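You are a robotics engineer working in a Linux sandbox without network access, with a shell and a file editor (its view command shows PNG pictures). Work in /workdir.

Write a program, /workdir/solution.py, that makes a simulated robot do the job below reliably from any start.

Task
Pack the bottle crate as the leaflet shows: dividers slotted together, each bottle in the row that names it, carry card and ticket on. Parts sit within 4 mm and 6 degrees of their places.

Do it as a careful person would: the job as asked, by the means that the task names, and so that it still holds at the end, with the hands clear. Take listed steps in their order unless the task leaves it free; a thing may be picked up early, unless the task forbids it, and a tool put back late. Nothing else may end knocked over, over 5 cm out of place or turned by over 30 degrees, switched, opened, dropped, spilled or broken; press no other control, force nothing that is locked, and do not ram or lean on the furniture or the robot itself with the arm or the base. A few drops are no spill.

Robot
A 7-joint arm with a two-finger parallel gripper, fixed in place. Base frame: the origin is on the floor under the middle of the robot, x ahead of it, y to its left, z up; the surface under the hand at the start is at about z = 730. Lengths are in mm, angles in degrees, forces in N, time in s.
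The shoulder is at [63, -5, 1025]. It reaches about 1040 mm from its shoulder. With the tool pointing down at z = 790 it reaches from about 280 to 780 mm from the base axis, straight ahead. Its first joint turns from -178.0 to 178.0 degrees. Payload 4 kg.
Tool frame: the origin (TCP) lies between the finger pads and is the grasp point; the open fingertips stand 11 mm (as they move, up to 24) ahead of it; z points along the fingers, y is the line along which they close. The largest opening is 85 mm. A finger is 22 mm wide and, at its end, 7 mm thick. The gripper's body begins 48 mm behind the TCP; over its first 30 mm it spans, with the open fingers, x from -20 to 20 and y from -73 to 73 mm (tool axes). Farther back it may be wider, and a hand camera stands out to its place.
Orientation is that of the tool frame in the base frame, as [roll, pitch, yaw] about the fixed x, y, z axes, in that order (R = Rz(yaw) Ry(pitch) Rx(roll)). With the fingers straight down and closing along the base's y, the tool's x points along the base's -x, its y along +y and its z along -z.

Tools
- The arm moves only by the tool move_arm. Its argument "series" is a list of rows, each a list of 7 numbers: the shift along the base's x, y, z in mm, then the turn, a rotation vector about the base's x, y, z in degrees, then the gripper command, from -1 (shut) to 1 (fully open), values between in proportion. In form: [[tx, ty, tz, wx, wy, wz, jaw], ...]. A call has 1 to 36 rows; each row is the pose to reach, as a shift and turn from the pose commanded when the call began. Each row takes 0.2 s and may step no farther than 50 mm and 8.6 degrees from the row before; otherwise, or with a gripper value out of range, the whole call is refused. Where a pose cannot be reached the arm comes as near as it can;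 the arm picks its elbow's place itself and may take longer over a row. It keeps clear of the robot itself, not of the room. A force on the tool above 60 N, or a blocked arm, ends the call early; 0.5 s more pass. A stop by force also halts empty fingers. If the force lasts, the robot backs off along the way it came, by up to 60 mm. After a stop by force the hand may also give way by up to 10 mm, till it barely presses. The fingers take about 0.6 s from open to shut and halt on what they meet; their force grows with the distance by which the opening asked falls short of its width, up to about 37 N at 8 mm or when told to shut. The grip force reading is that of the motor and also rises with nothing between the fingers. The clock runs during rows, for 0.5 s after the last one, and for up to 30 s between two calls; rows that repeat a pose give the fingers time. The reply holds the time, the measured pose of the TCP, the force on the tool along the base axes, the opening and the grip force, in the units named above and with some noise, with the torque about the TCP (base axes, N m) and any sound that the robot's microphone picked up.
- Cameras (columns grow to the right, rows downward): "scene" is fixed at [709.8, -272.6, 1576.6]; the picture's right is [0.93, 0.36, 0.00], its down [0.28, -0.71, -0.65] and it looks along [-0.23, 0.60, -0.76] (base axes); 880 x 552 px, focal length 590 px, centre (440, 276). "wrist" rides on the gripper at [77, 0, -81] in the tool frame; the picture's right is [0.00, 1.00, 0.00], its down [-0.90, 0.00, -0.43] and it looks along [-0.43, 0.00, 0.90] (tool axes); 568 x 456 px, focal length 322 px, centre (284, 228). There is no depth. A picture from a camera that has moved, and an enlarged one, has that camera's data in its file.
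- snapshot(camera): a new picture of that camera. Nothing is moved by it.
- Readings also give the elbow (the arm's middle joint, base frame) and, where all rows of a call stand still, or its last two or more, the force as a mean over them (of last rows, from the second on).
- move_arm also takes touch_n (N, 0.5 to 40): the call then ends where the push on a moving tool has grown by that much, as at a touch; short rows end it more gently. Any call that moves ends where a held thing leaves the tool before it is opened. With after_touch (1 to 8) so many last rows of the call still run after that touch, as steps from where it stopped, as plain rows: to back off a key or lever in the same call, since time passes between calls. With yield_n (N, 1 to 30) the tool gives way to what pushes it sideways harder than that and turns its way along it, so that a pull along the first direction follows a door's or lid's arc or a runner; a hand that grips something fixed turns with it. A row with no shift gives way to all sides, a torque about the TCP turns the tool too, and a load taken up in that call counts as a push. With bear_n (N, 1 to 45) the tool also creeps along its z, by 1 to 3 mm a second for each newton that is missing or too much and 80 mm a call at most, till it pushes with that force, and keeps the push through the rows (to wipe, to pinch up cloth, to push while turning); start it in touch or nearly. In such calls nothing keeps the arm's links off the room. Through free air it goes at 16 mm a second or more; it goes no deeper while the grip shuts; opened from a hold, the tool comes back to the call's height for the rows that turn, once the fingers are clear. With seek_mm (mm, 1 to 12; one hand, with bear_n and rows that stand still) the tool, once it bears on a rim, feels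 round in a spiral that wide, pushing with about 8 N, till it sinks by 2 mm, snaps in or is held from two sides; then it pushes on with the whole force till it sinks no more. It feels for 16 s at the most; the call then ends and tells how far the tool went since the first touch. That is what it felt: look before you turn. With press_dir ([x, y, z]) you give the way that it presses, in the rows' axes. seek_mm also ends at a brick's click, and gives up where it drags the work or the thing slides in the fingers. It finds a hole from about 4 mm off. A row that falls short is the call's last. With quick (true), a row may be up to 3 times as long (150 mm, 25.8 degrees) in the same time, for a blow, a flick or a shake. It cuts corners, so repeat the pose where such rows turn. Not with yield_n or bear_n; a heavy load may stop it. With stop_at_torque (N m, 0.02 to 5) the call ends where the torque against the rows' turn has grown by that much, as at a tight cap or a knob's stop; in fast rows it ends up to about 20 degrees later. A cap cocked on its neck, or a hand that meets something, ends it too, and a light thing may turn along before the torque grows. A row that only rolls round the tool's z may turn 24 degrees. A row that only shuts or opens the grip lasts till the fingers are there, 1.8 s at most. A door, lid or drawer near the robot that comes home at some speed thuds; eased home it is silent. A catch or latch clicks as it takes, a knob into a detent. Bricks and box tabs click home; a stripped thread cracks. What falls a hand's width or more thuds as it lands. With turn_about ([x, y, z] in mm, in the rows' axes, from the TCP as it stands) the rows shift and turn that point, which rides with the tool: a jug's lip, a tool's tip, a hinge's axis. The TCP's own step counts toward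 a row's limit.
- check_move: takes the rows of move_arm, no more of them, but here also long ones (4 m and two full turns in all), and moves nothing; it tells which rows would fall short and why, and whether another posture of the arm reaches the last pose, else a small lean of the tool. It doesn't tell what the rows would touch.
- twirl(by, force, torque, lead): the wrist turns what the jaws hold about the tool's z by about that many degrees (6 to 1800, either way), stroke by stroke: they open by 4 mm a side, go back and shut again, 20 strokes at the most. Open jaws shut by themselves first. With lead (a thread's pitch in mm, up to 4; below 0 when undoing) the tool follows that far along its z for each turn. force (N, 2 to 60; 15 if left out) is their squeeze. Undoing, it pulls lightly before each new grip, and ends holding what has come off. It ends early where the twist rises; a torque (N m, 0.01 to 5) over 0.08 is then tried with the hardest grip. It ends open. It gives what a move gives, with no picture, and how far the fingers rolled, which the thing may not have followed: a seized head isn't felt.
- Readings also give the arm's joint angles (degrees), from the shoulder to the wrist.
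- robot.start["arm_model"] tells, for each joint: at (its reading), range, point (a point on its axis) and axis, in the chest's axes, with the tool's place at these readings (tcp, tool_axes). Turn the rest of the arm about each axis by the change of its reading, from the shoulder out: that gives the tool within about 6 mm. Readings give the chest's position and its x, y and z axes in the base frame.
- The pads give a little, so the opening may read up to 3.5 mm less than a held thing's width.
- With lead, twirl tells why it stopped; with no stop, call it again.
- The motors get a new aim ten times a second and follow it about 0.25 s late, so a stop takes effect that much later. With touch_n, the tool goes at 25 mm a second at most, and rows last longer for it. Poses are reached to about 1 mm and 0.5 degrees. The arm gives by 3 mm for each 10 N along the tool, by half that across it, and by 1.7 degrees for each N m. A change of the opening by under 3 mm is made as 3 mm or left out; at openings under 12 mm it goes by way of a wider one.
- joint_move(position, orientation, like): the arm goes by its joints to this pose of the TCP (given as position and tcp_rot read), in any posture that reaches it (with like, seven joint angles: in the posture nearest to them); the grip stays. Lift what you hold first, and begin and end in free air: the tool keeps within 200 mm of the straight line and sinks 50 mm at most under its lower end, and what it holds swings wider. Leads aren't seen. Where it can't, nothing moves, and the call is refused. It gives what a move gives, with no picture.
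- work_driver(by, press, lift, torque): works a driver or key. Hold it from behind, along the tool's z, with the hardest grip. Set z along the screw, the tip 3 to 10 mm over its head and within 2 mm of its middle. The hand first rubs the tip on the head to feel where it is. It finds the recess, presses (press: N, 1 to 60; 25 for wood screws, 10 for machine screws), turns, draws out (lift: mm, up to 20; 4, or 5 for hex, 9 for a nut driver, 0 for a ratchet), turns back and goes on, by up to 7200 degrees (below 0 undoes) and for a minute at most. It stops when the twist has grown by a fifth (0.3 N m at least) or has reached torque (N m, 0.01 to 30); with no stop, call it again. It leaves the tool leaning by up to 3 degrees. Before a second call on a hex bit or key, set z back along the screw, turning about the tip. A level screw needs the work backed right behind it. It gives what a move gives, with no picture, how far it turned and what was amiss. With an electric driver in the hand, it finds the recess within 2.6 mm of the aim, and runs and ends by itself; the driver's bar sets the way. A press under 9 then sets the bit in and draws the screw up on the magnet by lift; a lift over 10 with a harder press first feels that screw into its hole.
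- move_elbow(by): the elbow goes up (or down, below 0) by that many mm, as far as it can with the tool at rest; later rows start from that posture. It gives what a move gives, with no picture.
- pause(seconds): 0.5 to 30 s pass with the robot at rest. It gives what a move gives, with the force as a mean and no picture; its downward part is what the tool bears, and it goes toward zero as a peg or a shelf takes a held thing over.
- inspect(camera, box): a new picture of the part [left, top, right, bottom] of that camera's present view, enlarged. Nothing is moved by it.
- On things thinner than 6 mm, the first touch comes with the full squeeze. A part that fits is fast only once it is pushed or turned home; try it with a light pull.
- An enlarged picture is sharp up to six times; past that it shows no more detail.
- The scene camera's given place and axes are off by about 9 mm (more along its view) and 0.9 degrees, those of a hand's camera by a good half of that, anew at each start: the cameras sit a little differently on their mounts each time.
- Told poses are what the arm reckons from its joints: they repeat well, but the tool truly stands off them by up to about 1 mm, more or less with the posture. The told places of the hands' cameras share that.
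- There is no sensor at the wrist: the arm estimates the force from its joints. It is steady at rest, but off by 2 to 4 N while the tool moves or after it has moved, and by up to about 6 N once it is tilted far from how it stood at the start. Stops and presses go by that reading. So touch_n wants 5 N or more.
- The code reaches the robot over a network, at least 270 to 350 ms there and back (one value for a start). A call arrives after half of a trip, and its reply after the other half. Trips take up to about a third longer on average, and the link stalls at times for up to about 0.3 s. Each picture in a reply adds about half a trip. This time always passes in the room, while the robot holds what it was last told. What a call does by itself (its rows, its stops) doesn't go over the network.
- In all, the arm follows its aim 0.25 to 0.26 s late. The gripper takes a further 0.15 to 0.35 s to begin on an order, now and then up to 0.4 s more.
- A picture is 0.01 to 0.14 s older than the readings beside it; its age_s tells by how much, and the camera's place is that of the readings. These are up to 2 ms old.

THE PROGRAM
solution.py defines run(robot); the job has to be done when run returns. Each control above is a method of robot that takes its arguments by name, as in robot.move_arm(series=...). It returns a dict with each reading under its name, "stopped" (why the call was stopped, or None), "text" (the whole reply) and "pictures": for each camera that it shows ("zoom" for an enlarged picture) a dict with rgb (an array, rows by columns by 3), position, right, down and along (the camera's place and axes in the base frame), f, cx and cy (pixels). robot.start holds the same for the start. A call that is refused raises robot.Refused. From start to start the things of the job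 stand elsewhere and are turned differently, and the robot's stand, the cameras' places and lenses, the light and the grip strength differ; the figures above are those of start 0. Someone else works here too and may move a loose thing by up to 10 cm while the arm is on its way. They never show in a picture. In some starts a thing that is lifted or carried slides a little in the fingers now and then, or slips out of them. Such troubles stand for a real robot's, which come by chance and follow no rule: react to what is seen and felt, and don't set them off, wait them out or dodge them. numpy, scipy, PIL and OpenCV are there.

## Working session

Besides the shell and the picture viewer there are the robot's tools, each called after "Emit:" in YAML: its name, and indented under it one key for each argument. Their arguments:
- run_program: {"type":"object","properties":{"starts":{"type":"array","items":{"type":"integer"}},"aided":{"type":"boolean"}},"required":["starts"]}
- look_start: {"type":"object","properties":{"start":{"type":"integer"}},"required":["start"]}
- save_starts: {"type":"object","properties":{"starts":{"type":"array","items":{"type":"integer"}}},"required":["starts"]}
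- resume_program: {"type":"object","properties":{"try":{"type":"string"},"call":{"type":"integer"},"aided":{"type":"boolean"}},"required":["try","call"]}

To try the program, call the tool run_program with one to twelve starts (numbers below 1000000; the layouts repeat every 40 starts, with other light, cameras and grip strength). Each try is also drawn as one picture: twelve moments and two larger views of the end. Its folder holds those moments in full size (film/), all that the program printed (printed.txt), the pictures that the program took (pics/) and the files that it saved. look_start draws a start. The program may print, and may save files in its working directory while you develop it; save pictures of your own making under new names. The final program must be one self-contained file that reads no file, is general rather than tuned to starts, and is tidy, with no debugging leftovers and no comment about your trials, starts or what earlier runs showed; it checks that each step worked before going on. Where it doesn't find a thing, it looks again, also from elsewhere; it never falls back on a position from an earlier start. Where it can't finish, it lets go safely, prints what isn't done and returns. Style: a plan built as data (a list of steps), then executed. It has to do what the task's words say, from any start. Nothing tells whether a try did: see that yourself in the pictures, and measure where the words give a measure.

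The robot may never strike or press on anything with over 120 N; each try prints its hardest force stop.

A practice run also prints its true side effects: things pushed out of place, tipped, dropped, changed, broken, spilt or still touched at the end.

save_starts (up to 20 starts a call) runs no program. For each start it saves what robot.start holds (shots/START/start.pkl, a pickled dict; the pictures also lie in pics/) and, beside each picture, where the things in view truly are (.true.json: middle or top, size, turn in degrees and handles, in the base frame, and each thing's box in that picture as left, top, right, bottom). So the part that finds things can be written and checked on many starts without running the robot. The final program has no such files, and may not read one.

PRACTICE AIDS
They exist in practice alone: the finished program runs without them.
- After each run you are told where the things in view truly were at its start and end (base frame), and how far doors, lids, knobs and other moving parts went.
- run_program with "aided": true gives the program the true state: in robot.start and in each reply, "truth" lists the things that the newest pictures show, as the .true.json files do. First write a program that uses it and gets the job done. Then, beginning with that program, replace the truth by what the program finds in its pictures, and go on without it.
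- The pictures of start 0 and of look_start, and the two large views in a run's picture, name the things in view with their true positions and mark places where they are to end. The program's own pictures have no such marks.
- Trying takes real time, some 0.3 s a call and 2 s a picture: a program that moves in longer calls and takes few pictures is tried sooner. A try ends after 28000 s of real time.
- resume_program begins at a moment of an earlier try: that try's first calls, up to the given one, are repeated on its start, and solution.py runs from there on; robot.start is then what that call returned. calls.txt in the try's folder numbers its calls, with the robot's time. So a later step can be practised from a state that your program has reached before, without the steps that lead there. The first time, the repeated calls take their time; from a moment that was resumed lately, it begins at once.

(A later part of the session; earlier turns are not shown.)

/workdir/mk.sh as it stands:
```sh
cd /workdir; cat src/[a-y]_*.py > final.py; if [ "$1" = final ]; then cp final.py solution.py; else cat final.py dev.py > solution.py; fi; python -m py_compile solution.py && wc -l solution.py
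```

Emit:
run_program:
  starts: [35,25,249,256,242,410]
  aided: true

```text
start 35: the program ran to its end; ended at 812 s after 362 calls; force stops 0; side effects: none; picture: runs/057_start35/film.png
truly, at the start (base frame, mm): bottle crate middle [255.0, 451.0, 780.0], turned -35.0 degrees; short divider middle [-116.0, 592.0, 767.0], turned -43.0 degrees; short divider middle [-92.0, 616.0, 767.0], turned -43.0 degrees; short divider middle [-69.0, 641.0, 767.0], turned -43.0 degrees; long divider middle [-13.0, 635.0, 767.0], turned -43.0 degrees; long divider middle [10.0, 660.0, 767.0], turned -43.0 degrees; carry card middle [82.0, 738.0, 765.0], turned -43.0 degrees; round ticket middle [10.0, 521.0, 756.0], turned -43.0 degrees; small olive oil bottle middle [495.0, 262.0, 792.0], turned -146.0 degrees; small olive oil bottle middle [442.0, 88.0, 792.0], turned 29.0 degrees; small olive oil bottle middle [491.0, 378.0, 792.0], turned -72.0 degrees; small vinegar bottle middle [438.0, 205.0, 792.0], turned 103.0 degrees; small vinegar bottle middle [322.0, 209.0, 792.0], turned -45.0 degrees; small vinegar bottle middle [612.0, 258.0, 792.0], turned 2.0 degrees; small date syrup bottle middle [499.0, 145.0, 792.0], turned 140.0 degrees; small date syrup bottle middle [555.0, 202.0, 792.0], turned -109.0 degrees
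truly, at the end (base frame, mm): bottle crate middle [255.0, 451.0, 780.0], turned -35.0 degrees; short divider middle [258.0, 455.0, 769.0], turned -125.0 degrees; short divider middle [216.0, 484.0, 769.0], turned -125.0 degrees; short divider middle [299.0, 427.0, 769.0], turned -124.0 degrees; long divider middle [272.0, 476.0, 769.0], turned -35.0 degrees; long divider middle [243.0, 435.0, 769.0], turned -35.0 degrees; carry card middle [258.0, 456.0, 861.0], turned -34.0 degrees; round ticket middle [209.0, 384.0, 756.0], turned -35.0 degrees; small olive oil bottle middle [196.0, 499.0, 794.0], turned -45.0 degrees; small olive oil bottle middle [226.0, 540.0, 794.0], turned 160.0 degrees; small olive oil bottle middle [168.0, 457.0, 794.0], turned 28.0 degrees; small vinegar bottle middle [238.0, 469.0, 794.0], turned -142.0 degrees; small vinegar bottle middle [267.0, 511.0, 794.0], turned 55.0 degrees; small vinegar bottle middle [210.0, 428.0, 794.0], turned 117.0 degrees; small date syrup bottle middle [307.0, 483.0, 794.0], turned -105.0 degrees; small date syrup bottle middle [279.0, 441.0, 794.0], turned 6.0 degrees
The crate is packed.

start 25: the program ran to its end; ended at 812 s after 362 calls; force stops 0; side effects: none; picture: runs/057_start25/film.png
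truly, at the start (base frame, mm): bottle crate middle [357.0, 418.0, 780.0], turned -59.0 degrees; short divider middle [-15.0, 545.0, 767.0], turned -44.0 degrees; short divider middle [9.0, 570.0, 767.0], turned -44.0 degrees; short divider middle [33.0, 594.0, 767.0], turned -44.0 degrees; long divider middle [89.0, 587.0, 767.0], turned -44.0 degrees; long divider middle [112.0, 612.0, 767.0], turned -44.0 degrees; carry card middle [186.0, 688.0, 765.0], turned -44.0 degrees; round ticket middle [109.0, 472.0, 756.0], turned -44.0 degrees; small olive oil bottle middle [601.0, 227.0, 792.0], turned -146.0 degrees; small olive oil bottle middle [548.0, 53.0, 792.0], turned 29.0 degrees; small olive oil bottle middle [597.0, 343.0, 792.0], turned -72.0 degrees; small vinegar bottle middle [544.0, 170.0, 792.0], turned 103.0 degrees; small vinegar bottle middle [428.0, 173.0, 792.0], turned -45.0 degrees; small vinegar bottle middle [718.0, 223.0, 792.0], turned 2.0 degrees; small date syrup bottle middle [605.0, 110.0, 792.0], turned 140.0 degrees; small date syrup bottle middle [661.0, 166.0, 792.0], turned -109.0 degrees
truly, at the end (base frame, mm): bottle crate middle [357.0, 418.0, 780.0], turned -59.0 degrees; short divider middle [360.0, 420.0, 769.0], turned -149.0 degrees; short divider middle [334.0, 463.0, 769.0], turned -149.0 degrees; short divider middle [386.0, 378.0, 769.0], turned -149.0 degrees; long divider middle [339.0, 407.0, 769.0], turned -59.0 degrees; carry card middle [360.0, 422.0, 861.0], turned -59.0 degrees; round ticket middle [287.0, 376.0, 756.0], turned -59.0 degrees; small olive oil bottle middle [322.0, 485.0, 794.0], turned -55.0 degrees; small olive oil bottle middle [365.0, 511.0, 794.0], turned 135.0 degrees; small olive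 oil bottle middle [279.0, 458.0, 794.0], turned 4.0 degrees; small vinegar bottle middle [348.0, 442.0, 794.0], turned -165.0 degrees; small vinegar bottle middle [391.0, 468.0, 794.0], turned 46.0 degrees; small vinegar bottle middle [305.0, 416.0, 794.0], turned 94.0 degrees; small date syrup bottle middle [416.0, 426.0, 794.0], turned -114.0 degrees; small date syrup bottle middle [374.0, 399.0, 794.0], turned -18.0 degrees; small date syrup bottle middle [332.0, 374.0, 794.0], turned 56.0 degrees
The crate is packed.

start 249: the program ran to its end; ended at 818 s after 363 calls; force stops 0; side effects: none; picture: runs/057_start249/film.png
truly, at the start (base frame, mm): bottle crate middle [381.0, 371.0, 780.0], turned -24.0 degrees; short divider middle [31.0, 502.0, 767.0], turned -44.0 degrees; short divider middle [54.0, 526.0, 767.0], turned -44.0 degrees; short divider middle [78.0, 551.0, 767.0], turned -44.0 degrees; long divider middle [134.0, 544.0, 767.0], turned -44.0 degrees; long divider middle [158.0, 568.0, 767.0], turned -44.0 degrees; carry card middle [231.0, 644.0, 765.0], turned -44.0 degrees; round ticket middle [155.0, 429.0, 756.0], turned -44.0 degrees; small olive oil bottle middle [636.0, 191.0, 792.0], turned -146.0 degrees; small olive oil bottle middle [583.0, 18.0, 792.0], turned 29.0 degrees; small olive oil bottle middle [633.0, 308.0, 792.0], turned -72.0 degrees; small vinegar bottle middle [580.0, 134.0, 792.0], turned 103.0 degrees; small vinegar bottle middle [463.0, 138.0, 792.0], turned -45.0 degrees; small vinegar bottle middle [753.0, 187.0, 792.0], turned 2.0 degrees; small date syrup bottle middle [640.0, 74.0, 792.0], turned 140.0 degrees; small date syrup bottle middle [697.0, 131.0, 792.0], turned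 -109.0 degrees
truly, at the end (base frame, mm): bottle crate middle [381.0, 371.0, 780.0], turned -24.0 degrees; short divider middle [382.0, 375.0, 769.0], turned -114.0 degrees; short divider middle [337.0, 396.0, 769.0], turned -114.0 degrees; short divider middle [428.0, 354.0, 769.0], turned -114.0 degrees; long divider middle [393.0, 398.0, 769.0], turned -24.0 degrees; long divider middle [373.0, 352.0, 769.0], turned -24.0 degrees; carry card middle [383.0, 374.0, 861.0], turned -24.0 degrees; round ticket middle [348.0, 296.0, 756.0], turned -24.0 degrees; small olive oil bottle middle [315.0, 405.0, 794.0], turned -171.0 degrees; small olive oil bottle middle [334.0, 451.0, 794.0], turned 5.0 degrees; small olive oil bottle middle [293.0, 360.0, 794.0], turned -96.0 degrees; small vinegar bottle middle [361.0, 385.0, 794.0], turned 78.0 degrees; small vinegar bottle middle [381.0, 431.0, 794.0], turned -69.0 degrees; small vinegar bottle middle [339.0, 340.0, 794.0], turned -22.0 degrees; small date syrup bottle middle [427.0, 409.0, 794.0], turned 115.0 degrees; small date syrup bottle middle [406.0, 365.0, 794.0], turned -133.0 degrees
The crate is packed.

start 256: the program ran to its end; ended at 791 s after 361 calls; force stops 0; side effects: none; picture: runs/057_start256/film.png
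truly, at the start (base frame, mm): bottle crate middle [346.0, 384.0, 780.0], turned -41.0 degrees; short divider middle [-65.0, 525.0, 767.0], turned -46.0 degrees; short divider middle [-40.0, 548.0, 767.0], turned -46.0 degrees; short divider middle [-16.0, 572.0, 767.0], turned -46.0 degrees; long divider middle [40.0, 563.0, 767.0], turned -46.0 degrees; long divider middle [64.0, 587.0, 767.0], turned -46.0 degrees; carry card middle [140.0, 660.0, 765.0], turned -46.0 degrees; round ticket middle [57.0, 448.0, 756.0], turned -46.0 degrees; small olive oil bottle middle [566.0, 191.0, 792.0], turned -146.0 degrees; small olive oil bottle middle [513.0, 18.0, 792.0], turned 29.0 degrees; small olive oil bottle middle [562.0, 308.0, 792.0], turned -72.0 degrees; small vinegar bottle middle [509.0, 135.0, 792.0], turned 103.0 degrees; small vinegar bottle middle [392.0, 138.0, 792.0], turned -45.0 degrees; small vinegar bottle middle [682.0, 188.0, 792.0], turned 2.0 degrees; small date syrup bottle middle [569.0, 74.0, 792.0], turned 140.0 degrees; small date syrup bottle middle [626.0, 131.0, 792.0], turned -109.0 degrees
truly, at the end (base frame, mm): bottle crate middle [346.0, 384.0, 780.0], turned -41.0 degrees; short divider middle [349.0, 387.0, 769.0], turned -130.0 degrees; short divider middle [311.0, 419.0, 769.0], turned -130.0 degrees; short divider middle [388.0, 354.0, 769.0], turned -131.0 degrees; long divider middle [333.0, 368.0, 769.0], turned -40.0 degrees; carry card middle [348.0, 385.0, 861.0], turned -41.0 degrees; round ticket middle [293.0, 322.0, 756.0], turned -40.0 degrees; small olive oil bottle middle [292.0, 435.0, 794.0], turned -37.0 degrees; small olive oil bottle middle [324.0, 473.0, 794.0], turned 153.0 degrees; small olive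 oil bottle middle [259.0, 397.0, 794.0], turned 23.0 degrees; small vinegar bottle middle [329.0, 403.0, 794.0], turned -148.0 degrees; small vinegar bottle middle [363.0, 441.0, 794.0], turned 64.0 degrees; small vinegar bottle middle [297.0, 366.0, 794.0], turned 112.0 degrees; small date syrup bottle middle [370.0, 369.0, 794.0], turned 16.0 degrees; small date syrup bottle middle [337.0, 332.0, 794.0], turned 75.0 degrees; small rose water bottle middle [406.0, 338.0, 794.0], turned 25.0 degrees
The crate is packed.

start 242: the program ran to its end; ended at 850 s after 365 calls; force stops 0; side effects: none; picture: runs/057_start242/film.png
truly, at the start (base frame, mm): bottle crate middle [325.0, 361.0, 780.0], turned -50.0 degrees; short divider middle [-20.0, 485.0, 767.0], turned -47.0 degrees; short divider middle [5.0, 508.0, 767.0], turned -47.0 degrees; short divider middle [30.0, 531.0, 767.0], turned -47.0 degrees; long divider middle [86.0, 522.0, 767.0], turned -47.0 degrees; long divider middle [111.0, 545.0, 767.0], turned -47.0 degrees; carry card middle [188.0, 617.0, 765.0], turned -47.0 degrees; round ticket middle [101.0, 406.0, 756.0], turned -47.0 degrees; small olive oil bottle middle [601.0, 156.0, 792.0], turned -146.0 degrees; small olive oil bottle middle [548.0, -17.0, 792.0], turned 29.0 degrees; small olive oil bottle middle [597.0, 272.0, 792.0], turned -72.0 degrees; small vinegar bottle middle [544.0, 99.0, 792.0], turned 103.0 degrees; small vinegar bottle middle [428.0, 103.0, 792.0], turned -45.0 degrees; small vinegar bottle middle [718.0, 152.0, 792.0], turned 2.0 degrees; small date syrup bottle middle [605.0, 39.0, 792.0], turned 140.0 degrees; small date syrup bottle middle [661.0, 96.0, 792.0], turned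 -109.0 degrees
truly, at the end (base frame, mm): bottle crate middle [325.0, 361.0, 780.0], turned -50.0 degrees; short divider middle [328.0, 364.0, 769.0], turned -140.0 degrees; short divider middle [295.0, 403.0, 769.0], turned -140.0 degrees; short divider middle [359.0, 327.0, 769.0], turned -140.0 degrees; long divider middle [347.0, 381.0, 769.0], turned -50.0 degrees; long divider middle [309.0, 348.0, 769.0], turned -50.0 degrees; carry card middle [327.0, 364.0, 861.0], turned -50.0 degrees; round ticket middle [263.0, 308.0, 756.0], turned -50.0 degrees; small olive oil bottle middle [280.0, 422.0, 794.0], turned -46.0 degrees; small olive oil bottle middle [317.0, 454.0, 794.0], turned 160.0 degrees; small olive oil bottle middle [242.0, 390.0, 794.0], turned 28.0 degrees; small vinegar bottle middle [312.0, 383.0, 794.0], turned -141.0 degrees; small vinegar bottle middle [351.0, 416.0, 794.0], turned 55.0 degrees; small vinegar bottle middle [274.0, 351.0, 794.0], turned 118.0 degrees; small date syrup bottle middle [344.0, 346.0, 794.0], turned 7.0 degrees; small date syrup bottle middle [307.0, 313.0, 794.0], turned 65.0 degrees
The crate is packed.

start 410: the program ran to its end; ended at 848 s after 365 calls; force stops 0; side effects: none; picture: runs/057_start410/film.png
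truly, at the start (base frame, mm): bottle crate middle [330.0, 507.0, 780.0], turned -48.0 degrees; short divider middle [-70.0, 662.0, 767.0], turned -45.0 degrees; short divider middle [-45.0, 686.0, 767.0], turned -45.0 degrees; short divider middle [-21.0, 710.0, 767.0], turned -45.0 degrees; long divider middle [35.0, 702.0, 767.0], turned -45.0 degrees; long divider middle [59.0, 726.0, 767.0], turned -45.0 degrees; carry card middle [134.0, 801.0, 765.0], turned -45.0 degrees; round ticket middle [53.0, 587.0, 756.0], turned -45.0 degrees; small olive oil bottle middle [566.0, 333.0, 792.0], turned -146.0 degrees; small olive oil bottle middle [513.0, 159.0, 792.0], turned 29.0 degrees; small olive oil bottle middle [562.0, 449.0, 792.0], turned -72.0 degrees; small vinegar bottle middle [509.0, 276.0, 792.0], turned 103.0 degrees; small vinegar bottle middle [392.0, 279.0, 792.0], turned -45.0 degrees; small vinegar bottle middle [682.0, 329.0, 792.0], turned 2.0 degrees; small date syrup bottle middle [569.0, 216.0, 792.0], turned 140.0 degrees; small date syrup bottle middle [626.0, 272.0, 792.0], turned -109.0 degrees
truly, at the end (base frame, mm): bottle crate middle [329.0, 507.0, 780.0], turned -48.0 degrees; short divider middle [332.0, 510.0, 769.0], turned -138.0 degrees; short divider middle [298.0, 547.0, 769.0], turned -138.0 degrees; short divider middle [365.0, 472.0, 769.0], turned -138.0 degrees; long divider middle [350.0, 526.0, 769.0], turned -48.0 degrees; long divider middle [313.0, 493.0, 769.0], turned -48.0 degrees; carry card middle [331.0, 510.0, 861.0], turned -48.0 degrees; round ticket middle [268.0, 453.0, 756.0], turned -48.0 degrees; small olive oil bottle middle [282.0, 565.0, 794.0], turned -59.0 degrees; small olive oil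 bottle middle [319.0, 597.0, 794.0], turned 131.0 degrees; small olive oil bottle middle [244.0, 532.0, 794.0], turned 15.0 degrees; small vinegar bottle middle [316.0, 529.0, 794.0], turned -170.0 degrees; small vinegar bottle middle [352.0, 561.0, 794.0], turned 42.0 degrees; small vinegar bottle middle [278.0, 495.0, 794.0], turned 104.0 degrees; small date syrup bottle middle [349.0, 492.0, 794.0], turned -7.0 degrees; small date syrup bottle middle [312.0, 458.0, 794.0], turned 52.0 degrees
The crate is packed.
```

```bash
cd /workdir; python ev.py 057; for r in runs/057*; do echo $r; awk '/^\[[0-9]+ [0-9]+s\] carry card lean/{f=1} f' $r/log.txt | grep -E "check_crate|shown_in|lean|feel short|!!" | cut -c1-170; done
```

```text
057_start242 15 worst S+1:-2.1,-0.2,0 b00:-1.4,-0.7,0 S-1:-1.5,-0.4,0 b20:-1.4,0.2,0 tilt 0 yaw 0.0 rows True card [[-1.0, -0.9]]
057_start249 15 worst b20:1.6,-1.0,-0 b11:1.0,0.3,-0 card:0.6,-0.8,-0 b02:-0.9,-0.2,-0 tilt 0 yaw 0.0 rows True card [[0.6, -0.8]]
057_start25 15 worst card:-1.9,0.2,0 b20:-1.5,0.3,0 S-1:-0.4,-0.9,0 b02:0.5,-0.7,0 tilt 0 yaw 0.0 rows True card [[-2.7, 0.7], [-1.9, 0.2]]
057_start256 15 worst b21:3.0,0.0,0 card:0.9,-2.3,0 b02:0.8,-1.7,0 b00:0.0,-1.7,0 tilt 1 yaw 1.0 rows True card [[0.9, -2.3]]
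057_start35 15 worst b00:0.2,1.9,0 b20:-0.8,1.6,0 b10:0.4,1.6,0 b12:1.3,0.9,0 tilt 0 yaw 1.0 rows True card [[-0.4, 1.4]]
057_start410 15 worst b00:1.4,-1.6,0 card:-0.9,-0.9,0 b10:0.3,-1.2,0 L+1:-0.1,-1.1,0 tilt 0 yaw 0.0 rows True card [[-0.9, -0.9]]
runs/057_start242
[304 735s] carry card lean 0 strain 0 joints [ 35.  22. -13. 109.   6.  49.  79.]
[310 747s]    feel short -0.5 [0.  2.5 0.8] 24.1
[315 757s]    check_crate crate sup 0.78 e 0.61 n 131 d [-0.3 -0.   0. ] [0.  0.  0.1] truth[ 1.4 -0.4  0. ] yaw -0.3 tilt 0
[315 757s]    check_crate crate sup 0.79 e 0.61 n 131 d [-0.3 -0.   0. ] [0.  0.  0.1] truth[ 1.4 -0.4  0. ] yaw -0.3 tilt 0
[317 763s]    feel short 1.6 [1.2 2.5 2.7] 5.9
[327 783s]    check_crate crate sup 0.83 e 0.91 n 151 d [1.  1.2 0. ] [ 0.   0.  -0.2] truth[ 0.1 -1.1  0. ] yaw -0.1 tilt 0
[327 783s]    check_crate crate sup 0.83 e 0.91 n 151 d [1.  1.2 0. ] [ 0.   0.  -0.2] truth[ 0.1 -1.1  0. ] yaw -0.1 tilt 0
[327 783s]    shown_in_place carry card sup 0.94 e 0.95 n 498 d [-1.2  0.9  0. ] [0.  0.  0.1] truth[-0.8  0.   0. ] yaw -0.3 tilt 0
[327 783s] ticket lean 5 strain 0 joints [ 58.   6.  -4. 124.   0.  50.  68.]
[334 793s]    feel short -0.0 [-0.1  1.8  0.5] 21.1
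[339 802s]    check_crate crate sup 0.87 e 0.94 n 127 d [0.2 0.1 0. ] [0. 0. 0.] truth[-0.2 -1.2  0. ] yaw -0.2 tilt 0
[339 802s]    check_crate crate sup 0.87 e 0.94 n 127 d [0.2 0.1 0. ] [0. 0. 0.] truth[-0.2 -1.2  0. ] yaw -0.2 tilt 0
[342 806s]    check_crate crate sup 0.70 e 1.00 n 81 d [0.3 0.  0. ] [ 0.   0.  -0.1] truth[-0.5 -1.2  0. ] yaw -0.0 tilt 0
[342 806s]    check_crate crate sup 0.69 e 1.00 n 81 d [ 0.4 -0.   0. ] [ 0.   0.  -0.2] truth[-0.6 -1.2  0. ] yaw 0.0 tilt 0
[344 809s]    check_crate crate sup 0.96 e 1.00 n 69 d [-0.7 -0.5  0. ] [0.  0.  0.3] truth[ 0.2 -0.7  0. ] yaw -0.3 tilt 0
[344 809s]    check_crate crate sup 0.83 e 1.00 n 69 d [ 0.7 -0.4  0. ] [ 0.   0.  -0.5] truth[-1.2 -0.8  0. ] yaw 0.4 tilt 0
[346 815s]    feel short 4.0 [-0.3  0.2  0.2] 2.0
[354 828s]    check_crate crate sup 0.85 e 0.88 n 154 d [0.1 0.7 0. ] [ 0.   0.  -0.2] truth[ 0.1 -1.5  0. ] yaw -0.1 tilt 0
[354 828s]    check_crate crate sup 0.86 e 0.91 n 154 d [0.1 0.7 0. ] [ 0.   0.  -0.2] truth[ 0.1 -1.5  0. ] yaw -0.1 tilt 0
[356 830s]    check_crate crate sup 0.86 e 0.88 n 153 d [0.2 0.  0. ] [ 0.  0. -0.] truth[-0.1 -1.5  0. ] yaw -0.1 tilt 0
[356 830s]    check_crate crate sup 0.86 e 0.88 n 153 d [0.2 0.  0. ] [ 0.  0. -0.] truth[-0.1 -1.5  0. ] yaw -0.1 tilt 0
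[365 850s]    check_crate crate sup 0.83 e 0.88 n 152 d [0.9 1.5 0. ] [ 0.   0.  -0.2] truth[ 0.  -1.5  0. ] yaw -0.1 tilt 0
[365 850s]    check_crate crate sup 0.83 e 0.88 n 152 d [0.9 1.5 0. ] [ 0.   0.  -0.2] truth[ 0.  -1.5  0. ] yaw -0.1 tilt 0
[365 850s]    shown_in_place carry card sup 0.95 e 0.97 n 486 d [-1.5  0.9  0. ] [0.  0.  0.1] truth[-0.9  0.1  0. ] yaw -0.3 tilt 0
[365 850s] !! The crate is packed.
runs/057_start249
[301 694s] carry card lean 5 strain 0 joints [ 20.  34. -30.  93.  20.  58. -80.]
[307 706s]    feel short -0.2 [ 0.5  1.2 -1.6] 24.0
[312 716s]    check_crate crate sup 0.95 e 0.92 n 136 d [-0.  -0.3  0. ] [ 0.  0. -0.] truth[0.3 0.8 0. ] yaw 0.3 tilt 0
[312 716s]    check_crate crate sup 0.95 e 0.92 n 136 d [-0.  -0.3  0. ] [ 0.  0. -0.] truth[0.3 0.8 0. ] yaw 0.3 tilt 0
[314 723s]    feel short 1.5 [-1.   1.   5.5] 5.9
[325 748s]    check_crate crate sup 0.93 e 0.97 n 152 d [0. 1. 0.] [ 0.   0.  -0.2] truth[ 0.1 -0.   0. ] yaw 0.3 tilt 0
[325 748s]    check_crate crate sup 0.90 e 0.94 n 152 d [-0.1  0.9  0. ] [ 0.   0.  -0.1] truth[0.2 0.1 0. ] yaw 0.1 tilt 0
[325 748s]    shown_in_place carry card sup 1.00 e 0.99 n 532 d [-1.  0.  0.] [0.  0.  0.2] truth[ 0.1 -0.7  0. ] yaw 0.1 tilt 0
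[325 748s] ticket lean 0 strain 0 joints [ 12.  14. -34. 116.  10.  53. -76.]
[332 759s]    feel short -0.3 [0.3 0.3 1.2] 21.1
[337 768s]    check_crate crate sup 0.90 e 1.00 n 127 d [-0.1 -0.3  0. ] [0.  0.  0.3] truth[0.1 0.3 0. ] yaw -0.0 tilt 0
[337 768s]    check_crate crate sup 0.88 e 0.94 n 127 d [-0.1 -0.3  0. ] [0.  0.  0.3] truth[0.2 0.3 0. ] yaw -0.0 tilt 0
[340 772s]    check_crate crate sup 0.79 e 0.90 n 91 d [-0.2 -0.2  0. ] [ 0.   0.  -0.3] truth[0.4 0.5 0. ] yaw 0.3 tilt 0
[340 772s]    check_crate crate sup 0.80 e 0.90 n 91 d [-0.2 -0.2  0. ] [ 0.   0.  -0.3] truth[0.4 0.5 0. ] yaw 0.3 tilt 0
[342 774s]    check_crate crate sup 0.93 e 1.00 n 71 d [ 0.3 -0.1  0. ] [0. 0. 0.] truth[0.  0.6 0. ] yaw 0.3 tilt 0
[342 774s]    check_crate crate sup 0.86 e 1.00 n 71 d [-0.7 -0.2  0. ] [0.  0.  0.7] truth[1.1 0.7 0. ] yaw -0.4 tilt 0
[344 780s]    feel short 4.0 [-1.3  0.2  0.8] 2.0
[352 794s]    check_crate crate sup 0.93 e 0.92 n 153 d [-0.1  0.1  0. ] [0.  0.  0.2] truth[0.2 0.4 0. ] yaw 0.1 tilt 0
[352 794s]    check_crate crate sup 0.93 e 0.88 n 152 d [0.2 0.5 0. ] [ 0.   0.  -0.1] truth[-0.2  0.1  0. ] yaw 0.4 tilt 0
[354 796s]    check_crate crate sup 0.95 e 1.00 n 152 d [-0.   0.1  0. ] [ 0.   0.  -0.2] truth[0.2 0.3 0. ] yaw 0.3 tilt 0
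[354 796s]    check_crate crate sup 0.95 e 1.00 n 152 d [-0.   0.1  0. ] [ 0.   0.  -0.2] truth[0.2 0.3 0. ] yaw 0.3 tilt 0
[363 817s]    check_crate crate sup 0.97 e 0.96 n 152 d [-0.1  1.   0. ] [ 0.   0.  -0.2] truth[ 0.2 -0.   0. ] yaw 0.3 tilt 0
[363 817s]    check_crate crate sup 0.97 e 0.96 n 152 d [-0.1  1.   0. ] [ 0.   0.  -0.2] truth[ 0.2 -0.   0. ] yaw 0.3 tilt 0
[363 817s]    shown_in_place carry card sup 1.00 e 0.99 n 526 d [-1.  -0.1  0. ] [0.  0.  0.2] truth[ 0.1 -0.7  0. ] yaw 0.1 tilt 0
[363 817s] !! The crate is packed.
runs/057_start25
[301 698s] carry card lean 10 strain 0 joints [ 43.  28.  -8. 100.   5.  53.  69.]
[307 710s]    feel short -0.2 [-0.2 -0.3 -0.8] 24.0
[312 720s]    check_crate crate sup 0.80 e 0.61 n 152 d [-0.4 -0.2  0. ] [ 0.   0.  -0.3] truth[ 2.  -0.2  0. ] yaw -0.2 tilt 0
[312 720s]    check_crate crate sup 0.65 e 0.44 n 141 d [-0.3 -2.7  0. ] [0.  0.  0.2] truth[2.  2.2 0. ] yaw -0.7 tilt 0
[314 726s]    feel short 2.1 [-1.1  0.1  2. ] 6.0
[324 746s]    check_crate crate sup 0.82 e 0.82 n 154 d [2.2 0.7 0. ] [ 0.   0.  -0.3] truth[ 1.3 -1.1  0. ] yaw -0.1 tilt 0
[324 746s]    check_crate crate sup 0.82 e 0.88 n 154 d [2.2 0.7 0. ] [ 0.   0.  -0.3] truth[ 1.2 -1.1  0. ] yaw -0.1 tilt 0
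[324 746s]    shown_in_place carry card sup 0.99 e 0.99 n 528 d [-0.7  2.2  0. ] [0.  0.  0.3] truth[ 0.4 -0.7  0. ] yaw -0.3 tilt 0
[324 746s] ticket lean 5 strain 0 joints [ 62.  15.  -4. 111.   1.  53.  55.]
[331 756s]    feel short -0.1 [ 0.   0.  -1.1] 20.8
[336 765s]    check_crate crate sup 0.87 e 0.97 n 118 d [-0.1  0.4  0. ] [0.  0.  0.3] truth[ 1.3 -1.4  0. ] yaw -0.4 tilt 0
[336 765s]    check_crate crate sup 0.87 e 0.97 n 118 d [-0.1  0.4  0. ] [0.  0.  0.3] truth[ 1.3 -1.4  0. ] yaw -0.4 tilt 0
[339 768s]    check_crate crate sup 0.89 e 0.94 n 94 d [ 0.5 -0.7  0. ] [ 0.   0.  -0.3] truth[ 0.8 -0.7  0. ] yaw -0.1 tilt 0
[339 768s]    check_crate crate sup 0.91 e 0.91 n 93 d [ 0.2 -0.5  0. ] [ 0.   0.  -0.1] truth[ 1.1 -1.   0. ] yaw -0.4 tilt 0
[341 771s]    check_crate crate sup 0.86 e 0.92 n 78 d [ 0.1 -0.5  0. ] [ 0.   0.  -0.1] truth[ 1.  -0.5  0. ] yaw -0.2 tilt 0
[341 771s]    check_crate crate sup 0.86 e 0.92 n 78 d [ 0.1 -0.5  0. ] [ 0.   0.  -0.1] truth[ 1.  -0.5  0. ] yaw -0.3 tilt 0
[343 776s]    feel short 4.2 [ 1.3 -0.7  1. ] 2.0
[351 790s]    check_crate crate sup 0.81 e 0.86 n 154 d [-0.   0.9  0. ] [ 0.   0.  -0.1] truth[ 0.2 -0.9  0. ] yaw -0.1 tilt 0
[351 790s]    check_crate crate sup 0.82 e 0.86 n 154 d [-0.   0.9  0. ] [ 0.   0.  -0.1] truth[ 0.2 -0.9  0. ] yaw -0.1 tilt 0
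[353 792s]    check_crate crate sup 0.80 e 0.85 n 153 d [-0.1 -0.   0. ] [ 0.  0. -0.] truth[ 0.3 -0.8  0. ] yaw -0.1 tilt 0
[353 792s]    check_crate crate sup 0.80 e 0.81 n 153 d [-0.1 -0.   0. ] [ 0.  0. -0.] truth[ 0.3 -0.8  0. ] yaw -0.1 tilt 0
[362 811s]    check_crate crate sup 0.84 e 0.85 n 152 d [2.2 0.8 0. ] [ 0.   0.  -0.1] truth[ 0.4 -0.9  0. ] yaw -0.2 tilt 0
[362 811s]    check_crate crate sup 0.83 e 0.81 n 152 d [2.2 0.8 0. ] [ 0.   0.  -0.2] truth[ 0.3 -0.9  0. ] yaw -0.2 tilt 0
[362 811s]    shown_in_place carry card sup 0.98 e 0.98 n 521 d [-0.8  2.1  0. ] [0.  0.  0.1] truth[ 0.1 -0.6  0. ] yaw -0.3 tilt 0
[362 811s] !! The crate is packed.
runs/057_start256
[300 681s] carry card lean 5 strain 0 joints [ 37.  27. -10. 102.   6.  52. -90.]
[306 692s]    feel short -0.1 [ 1.1 -0.3  2.3] 24.4
[311 702s]    check_crate crate sup 0.87 e 0.77 n 86 d [ 0.8 -1.   0. ] [ 0.   0.  -0.2] truth[-0.6  1.9  0. ] yaw -0.3 tilt 0
[311 702s]    check_crate crate sup 0.87 e 0.77 n 86 d [ 0.8 -1.   0. ] [ 0.   0.  -0.2] truth[-0.6  1.9  0. ] yaw -0.3 tilt 0
[313 708s]    feel short 1.7 [1.2 0.1 9.8] 6.0
[323 727s]    check_crate crate sup 0.80 e 0.83 n 149 d [-0.4  2.2  0. ] [0.  0.  0.1] truth[-0.6 -0.1  0. ] yaw -0.4 tilt 0
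[323 727s]    check_crate crate sup 0.81 e 0.83 n 149 d [-0.4  2.2  0. ] [0.  0.  0.1] truth[-0.6 -0.1  0. ] yaw -0.4 tilt 0
[323 727s]    shown_in_place carry card sup 0.98 e 0.97 n 529 d [-2.2 -0.4  0. ] [ 0.   0.  -0.1] truth[-0.3  0.1  0. ] yaw -0.3 tilt 0
[323 727s] ticket lean 10 strain 0 joints [  8.  16. -56. 119.  16.  53.  66.]
[330 738s]    feel short 0.1 [2.1 0.4 1.8] 20.8
[335 746s]    check_crate crate sup 0.85 e 0.88 n 124 d [0.6 0.1 0. ] [ 0.   0.  -0.1] truth[-1.1 -0.2  0. ] yaw -0.2 tilt 0
[335 746s]    check_crate crate sup 0.85 e 0.85 n 124 d [0.6 0.1 0. ] [ 0.   0.  -0.1] truth[-1.1 -0.2  0. ] yaw -0.2 tilt 0
[338 750s]    check_crate crate sup 0.78 e 1.00 n 81 d [-0.   0.1  0. ] [0. 0. 0.] truth[-1.1 -0.3  0. ] yaw -0.3 tilt 0
[338 750s]    check_crate crate sup 0.78 e 1.00 n 81 d [-0.   0.1  0. ] [0. 0. 0.] truth[-1.1 -0.3  0. ] yaw -0.3 tilt 0
[340 752s]    check_crate crate sup 0.93 e 1.00 n 68 d [ 0.2 -0.6  0. ] [ 0.   0.  -0.5] truth[-1.3  0.3  0. ] yaw 0.2 tilt 0
[340 752s]    check_crate crate sup 0.93 e 1.00 n 68 d [ 0.2 -0.6  0. ] [ 0.   0.  -0.5] truth[-1.3  0.3  0. ] yaw 0.2 tilt 0
[342 757s]    feel short 4.1 [2.3 2.  3.6] 2.0
[350 770s]    check_crate crate sup 0.82 e 0.85 n 152 d [-0.9  0.4  0. ] [0.  0.  0.5] truth[-0.4 -0.1  0. ] yaw -0.3 tilt 0
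[350 770s]    check_crate crate sup 0.83 e 0.87 n 152 d [-0.9  0.4  0. ] [0.  0.  0.5] truth[-0.4 -0.1  0. ] yaw -0.3 tilt 0
[352 772s]    check_crate crate sup 0.80 e 0.81 n 151 d [-0.2  0.3  0. ] [0. 0. 0.] truth[-0.2 -0.4  0. ] yaw -0.3 tilt 0
[352 772s]    check_crate crate sup 0.80 e 0.81 n 151 d [-0.2  0.3  0. ] [0. 0. 0.] truth[-0.2 -0.4  0. ] yaw -0.3 tilt 0
[361 790s]    check_crate crate sup 0.81 e 0.84 n 149 d [-0.5  2.3  0. ] [0. 0. 0.] truth[-0.5 -0.3  0. ] yaw -0.3 tilt 0
[361 790s]    check_crate crate sup 0.81 e 0.87 n 149 d [-0.5  2.3  0. ] [0.  0.  0.1] truth[-0.5 -0.3  0. ] yaw -0.3 tilt 0
[361 790s]    shown_in_place carry card sup 0.98 e 0.97 n 518 d [-2.3 -0.5  0. ] [ 0.   0.  -0.1] truth[-0.4  0.1  0. ] yaw -0.3 tilt 0
[361 790s] !! The crate is packed.
runs/057_start35
[301 699s] carry card lean 20 strain 0 joints [ 52.  27.  -8. 101.   5.  52.  83.]
[307 711s]    feel short -0.4 [-1.1 -0.7 -0.3] 23.9
[312 722s]    check_crate crate sup 0.93 e 0.88 n 116 d [-0.   0.5  0. ] [0.  0.  0.1] truth[ 0.5 -1.4  0. ] yaw -0.4 tilt 0
[312 722s]    check_crate crate sup 0.93 e 0.88 n 116 d [-0.   0.5  0. ] [0.  0.  0.1] truth[ 0.5 -1.4  0. ] yaw -0.4 tilt 0
[314 728s]    feel short 1.5 [-0.7  1.3  1.5] 5.9
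[324 747s]    check_crate crate sup 0.92 e 1.00 n 156 d [ 0.7 -0.3  0. ] [ 0.   0.  -0.3] truth[-0.  -1.4  0. ] yaw -0.3 tilt 0
[324 747s]    check_crate crate sup 0.92 e 1.00 n 156 d [ 0.7 -0.3  0. ] [ 0.   0.  -0.3] truth[-0.  -1.4  0. ] yaw -0.3 tilt 0
[324 747s]    shown_in_place carry card sup 0.98 e 0.99 n 514 d [0.3 0.7 0. ] [0.  0.  0.2] truth[-0.2 -0.2  0. ] yaw 0.4 tilt 0
[324 747s] ticket lean 5 strain 0 joints [ 56.  12. -19. 117.   5.  52.  68.]
[331 757s]    feel short -0.0 [-1.6  0.1  1.1] 20.8
[336 766s]    check_crate crate sup 0.85 e 0.82 n 136 d [-0.4 -0.8  0. ] [0.  0.  0.2] truth[ 0.3 -0.6  0. ] yaw -0.5 tilt 0
[336 766s]    check_crate crate sup 0.84 e 0.77 n 136 d [-0.4 -0.8  0. ] [0.  0.  0.2] truth[ 0.3 -0.6  0. ] yaw -0.5 tilt 0
[339 769s]    check_crate crate sup 0.77 e 1.00 n 86 d [-0.1  0.2  0. ] [ 0.   0.  -0.2] truth[ 0.5 -0.8  0. ] yaw -0.4 tilt 0
[339 769s]    check_crate crate sup 0.86 e 1.00 n 86 d [-0.4  0.6  0. ] [0.  0.  0.1] truth[ 0.7 -1.2  0. ] yaw -0.6 tilt 0
[341 771s]    check_crate crate sup 0.90 e 1.00 n 71 d [ 0.6 -0.5  0. ] [ 0.   0.  -0.3] truth[ 0.2 -0.7  0. ] yaw -0.4 tilt 0
[341 771s]    check_crate crate sup 0.90 e 1.00 n 71 d [ 0.6 -0.5  0. ] [ 0.   0.  -0.3] truth[ 0.2 -0.7  0. ] yaw -0.4 tilt 0
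[343 778s]    feel short 4.3 [-0.8 -0.2 -0.1] 1.9
[351 791s]    check_crate crate sup 0.94 e 1.00 n 156 d [0.2 0.9 0. ] [ 0.   0.  -0.1] truth[-0.  -1.6  0. ] yaw -0.3 tilt 0
[351 791s]    check_crate crate sup 0.94 e 1.00 n 156 d [0.2 0.9 0. ] [ 0.   0.  -0.1] truth[-0.  -1.6  0. ] yaw -0.3 tilt 0
[353 793s]    check_crate crate sup 0.93 e 0.89 n 155 d [-0.1 -0.1  0. ] [ 0.  0. -0.] truth[ 0.  -1.5  0. ] yaw -0.3 tilt 0
[353 793s]    check_crate crate sup 0.93 e 0.93 n 155 d [-0.1 -0.1  0. ] [ 0.  0. -0.] truth[ 0.  -1.5  0. ] yaw -0.3 tilt 0
[362 812s]    check_crate crate sup 0.91 e 0.86 n 154 d [ 0.7 -0.5  0. ] [ 0.   0.  -0.3] truth[ 0.1 -1.4  0. ] yaw -0.3 tilt 0
[362 812s]    check_crate crate sup 0.91 e 0.86 n 154 d [ 0.7 -0.5  0. ] [ 0.   0.  -0.3] truth[ 0.1 -1.4  0. ] yaw -0.3 tilt 0
[362 812s]    shown_in_place carry card sup 0.98 e 0.99 n 510 d [0.6 0.6 0. ] [0.  0.  0.2] truth[-0.6 -0.3  0. ] yaw 0.5 tilt 0
[362 812s] !! The crate is packed.
runs/057_start410
[304 728s] carry card lean 35 strain 0 joints [ 40.  38. -27.  86.  18.  61.  61.]
[310 741s]    feel short -0.8 [ 2.5  0.5 -3.5] 23.6
[315 752s]    check_crate crate sup 0.94 e 0.89 n 110 d [ 0.9 -0.2  0. ] [ 0.   0.  -0.1] truth[0.3 1.1 0. ] yaw 0.2 tilt 0
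[315 752s]    check_crate crate sup 0.93 e 0.89 n 110 d [ 0.9 -0.2  0. ] [ 0.   0.  -0.1] truth[0.3 1.1 0. ] yaw 0.2 tilt 0
[317 759s]    feel short 1.6 [2.7 0.5 0.4] 6.0
[327 779s]    check_crate crate sup 0.88 e 0.93 n 155 d [1.1 1.2 0. ] [ 0.  0. -0.] truth[0.2 0.3 0. ] yaw 0.3 tilt 0
[327 779s]    check_crate crate sup 0.88 e 0.94 n 155 d [1.1 1.2 0. ] [ 0.  0. -0.] truth[0.2 0.3 0. ] yaw 0.3 tilt 0
[327 779s]    shown_in_place carry card sup 0.99 e 0.99 n 521 d [-1.2  1.   0. ] [ 0.  0. -0.] truth[ 0.6 -0.4  0. ] yaw 0.3 tilt 0
[327 779s] ticket lean 5 strain 0 joints [ 43.  27. -39. 101.  19.  59.  43.]
[334 790s]    feel short -0.1 [ 1.   0.1 -0.4] 20.8
[339 800s]    check_crate crate sup 0.91 e 0.97 n 124 d [-0.2  0.2  0. ] [0.  0.  0.1] truth[0.4 0.1 0. ] yaw 0.2 tilt 0
[339 800s]    check_crate crate sup 0.92 e 0.97 n 124 d [-0.2  0.2  0. ] [0.  0.  0.1] truth[0.4 0.1 0. ] yaw 0.2 tilt 0
[342 804s]    check_crate crate sup 0.79 e 0.91 n 103 d [-0.6  0.5  0. ] [0.  0.  0.7] truth[ 1.  -0.4  0. ] yaw -0.6 tilt 0
[342 804s]    check_crate crate sup 0.79 e 0.91 n 103 d [-0.7  0.6  0. ] [0.  0.  0.8] truth[ 1.  -0.4  0. ] yaw -0.6 tilt 0
[344 806s]    check_crate crate sup 0.85 e 1.00 n 86 d [ 1.  -1.1  0. ] [ 0.   0.  -0.7] truth[-0.   0.7  0. ] yaw 0.1 tilt 0
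[344 806s]    check_crate crate sup 0.87 e 1.00 n 86 d [ 1.  -1.1  0. ] [ 0.   0.  -0.7] truth[0.  0.6 0. ] yaw 0.1 tilt 0
[346 811s]    feel short 4.1 [ 1.6 -0.8 -3.3] 2.0
[354 826s]    check_crate crate sup 0.90 e 0.91 n 155 d [-0.2  0.5  0. ] [ 0.   0.  -0.2] truth[0.2 0.2 0. ] yaw 0.3 tilt 0
[354 826s]    check_crate crate sup 0.92 e 0.94 n 155 d [-0.2  0.5  0. ] [ 0.   0.  -0.2] truth[0.2 0.2 0. ] yaw 0.3 tilt 0
[356 828s]    check_crate crate sup 0.88 e 0.91 n 154 d [0.1 0.  0. ] [ 0.  0. -0.] truth[0.2 0.1 0. ] yaw 0.3 tilt 0
[356 828s]    check_crate crate sup 0.86 e 0.85 n 154 d [ 0.1 -0.   0. ] [0. 0. 0.] truth[0.2 0.2 0. ] yaw 0.3 tilt 0
[365 848s]    check_crate crate sup 0.86 e 0.91 n 154 d [0.7 1.1 0. ] [ 0.   0.  -0.1] truth[0.5 0.2 0. ] yaw 0.3 tilt 0
[365 848s]    check_crate crate sup 0.88 e 0.91 n 154 d [0.7 1.1 0. ] [ 0.   0.  -0.1] truth[0.5 0.2 0. ] yaw 0.3 tilt 0
[365 848s]    shown_in_place carry card sup 1.00 e 0.99 n 502 d [-1.1  0.7  0. ] [0. 0. 0.] truth[ 0.4 -0.3  0. ] yaw 0.2 tilt 0
[365 848s] !! The crate is packed.
```

```bash
cd /workdir; sh mk.sh final; rm -rf src_v058; cp -r src src_v058; awk 'length>120' solution.py | wc -l; grep -nE "truth|open\(|pickle|imwrite" solution.py; ls runs | sed 's/.*start//' | sort -n | uniq | tail -5
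```

```text
1706 solution.py
0
372
378
379
410
414
```

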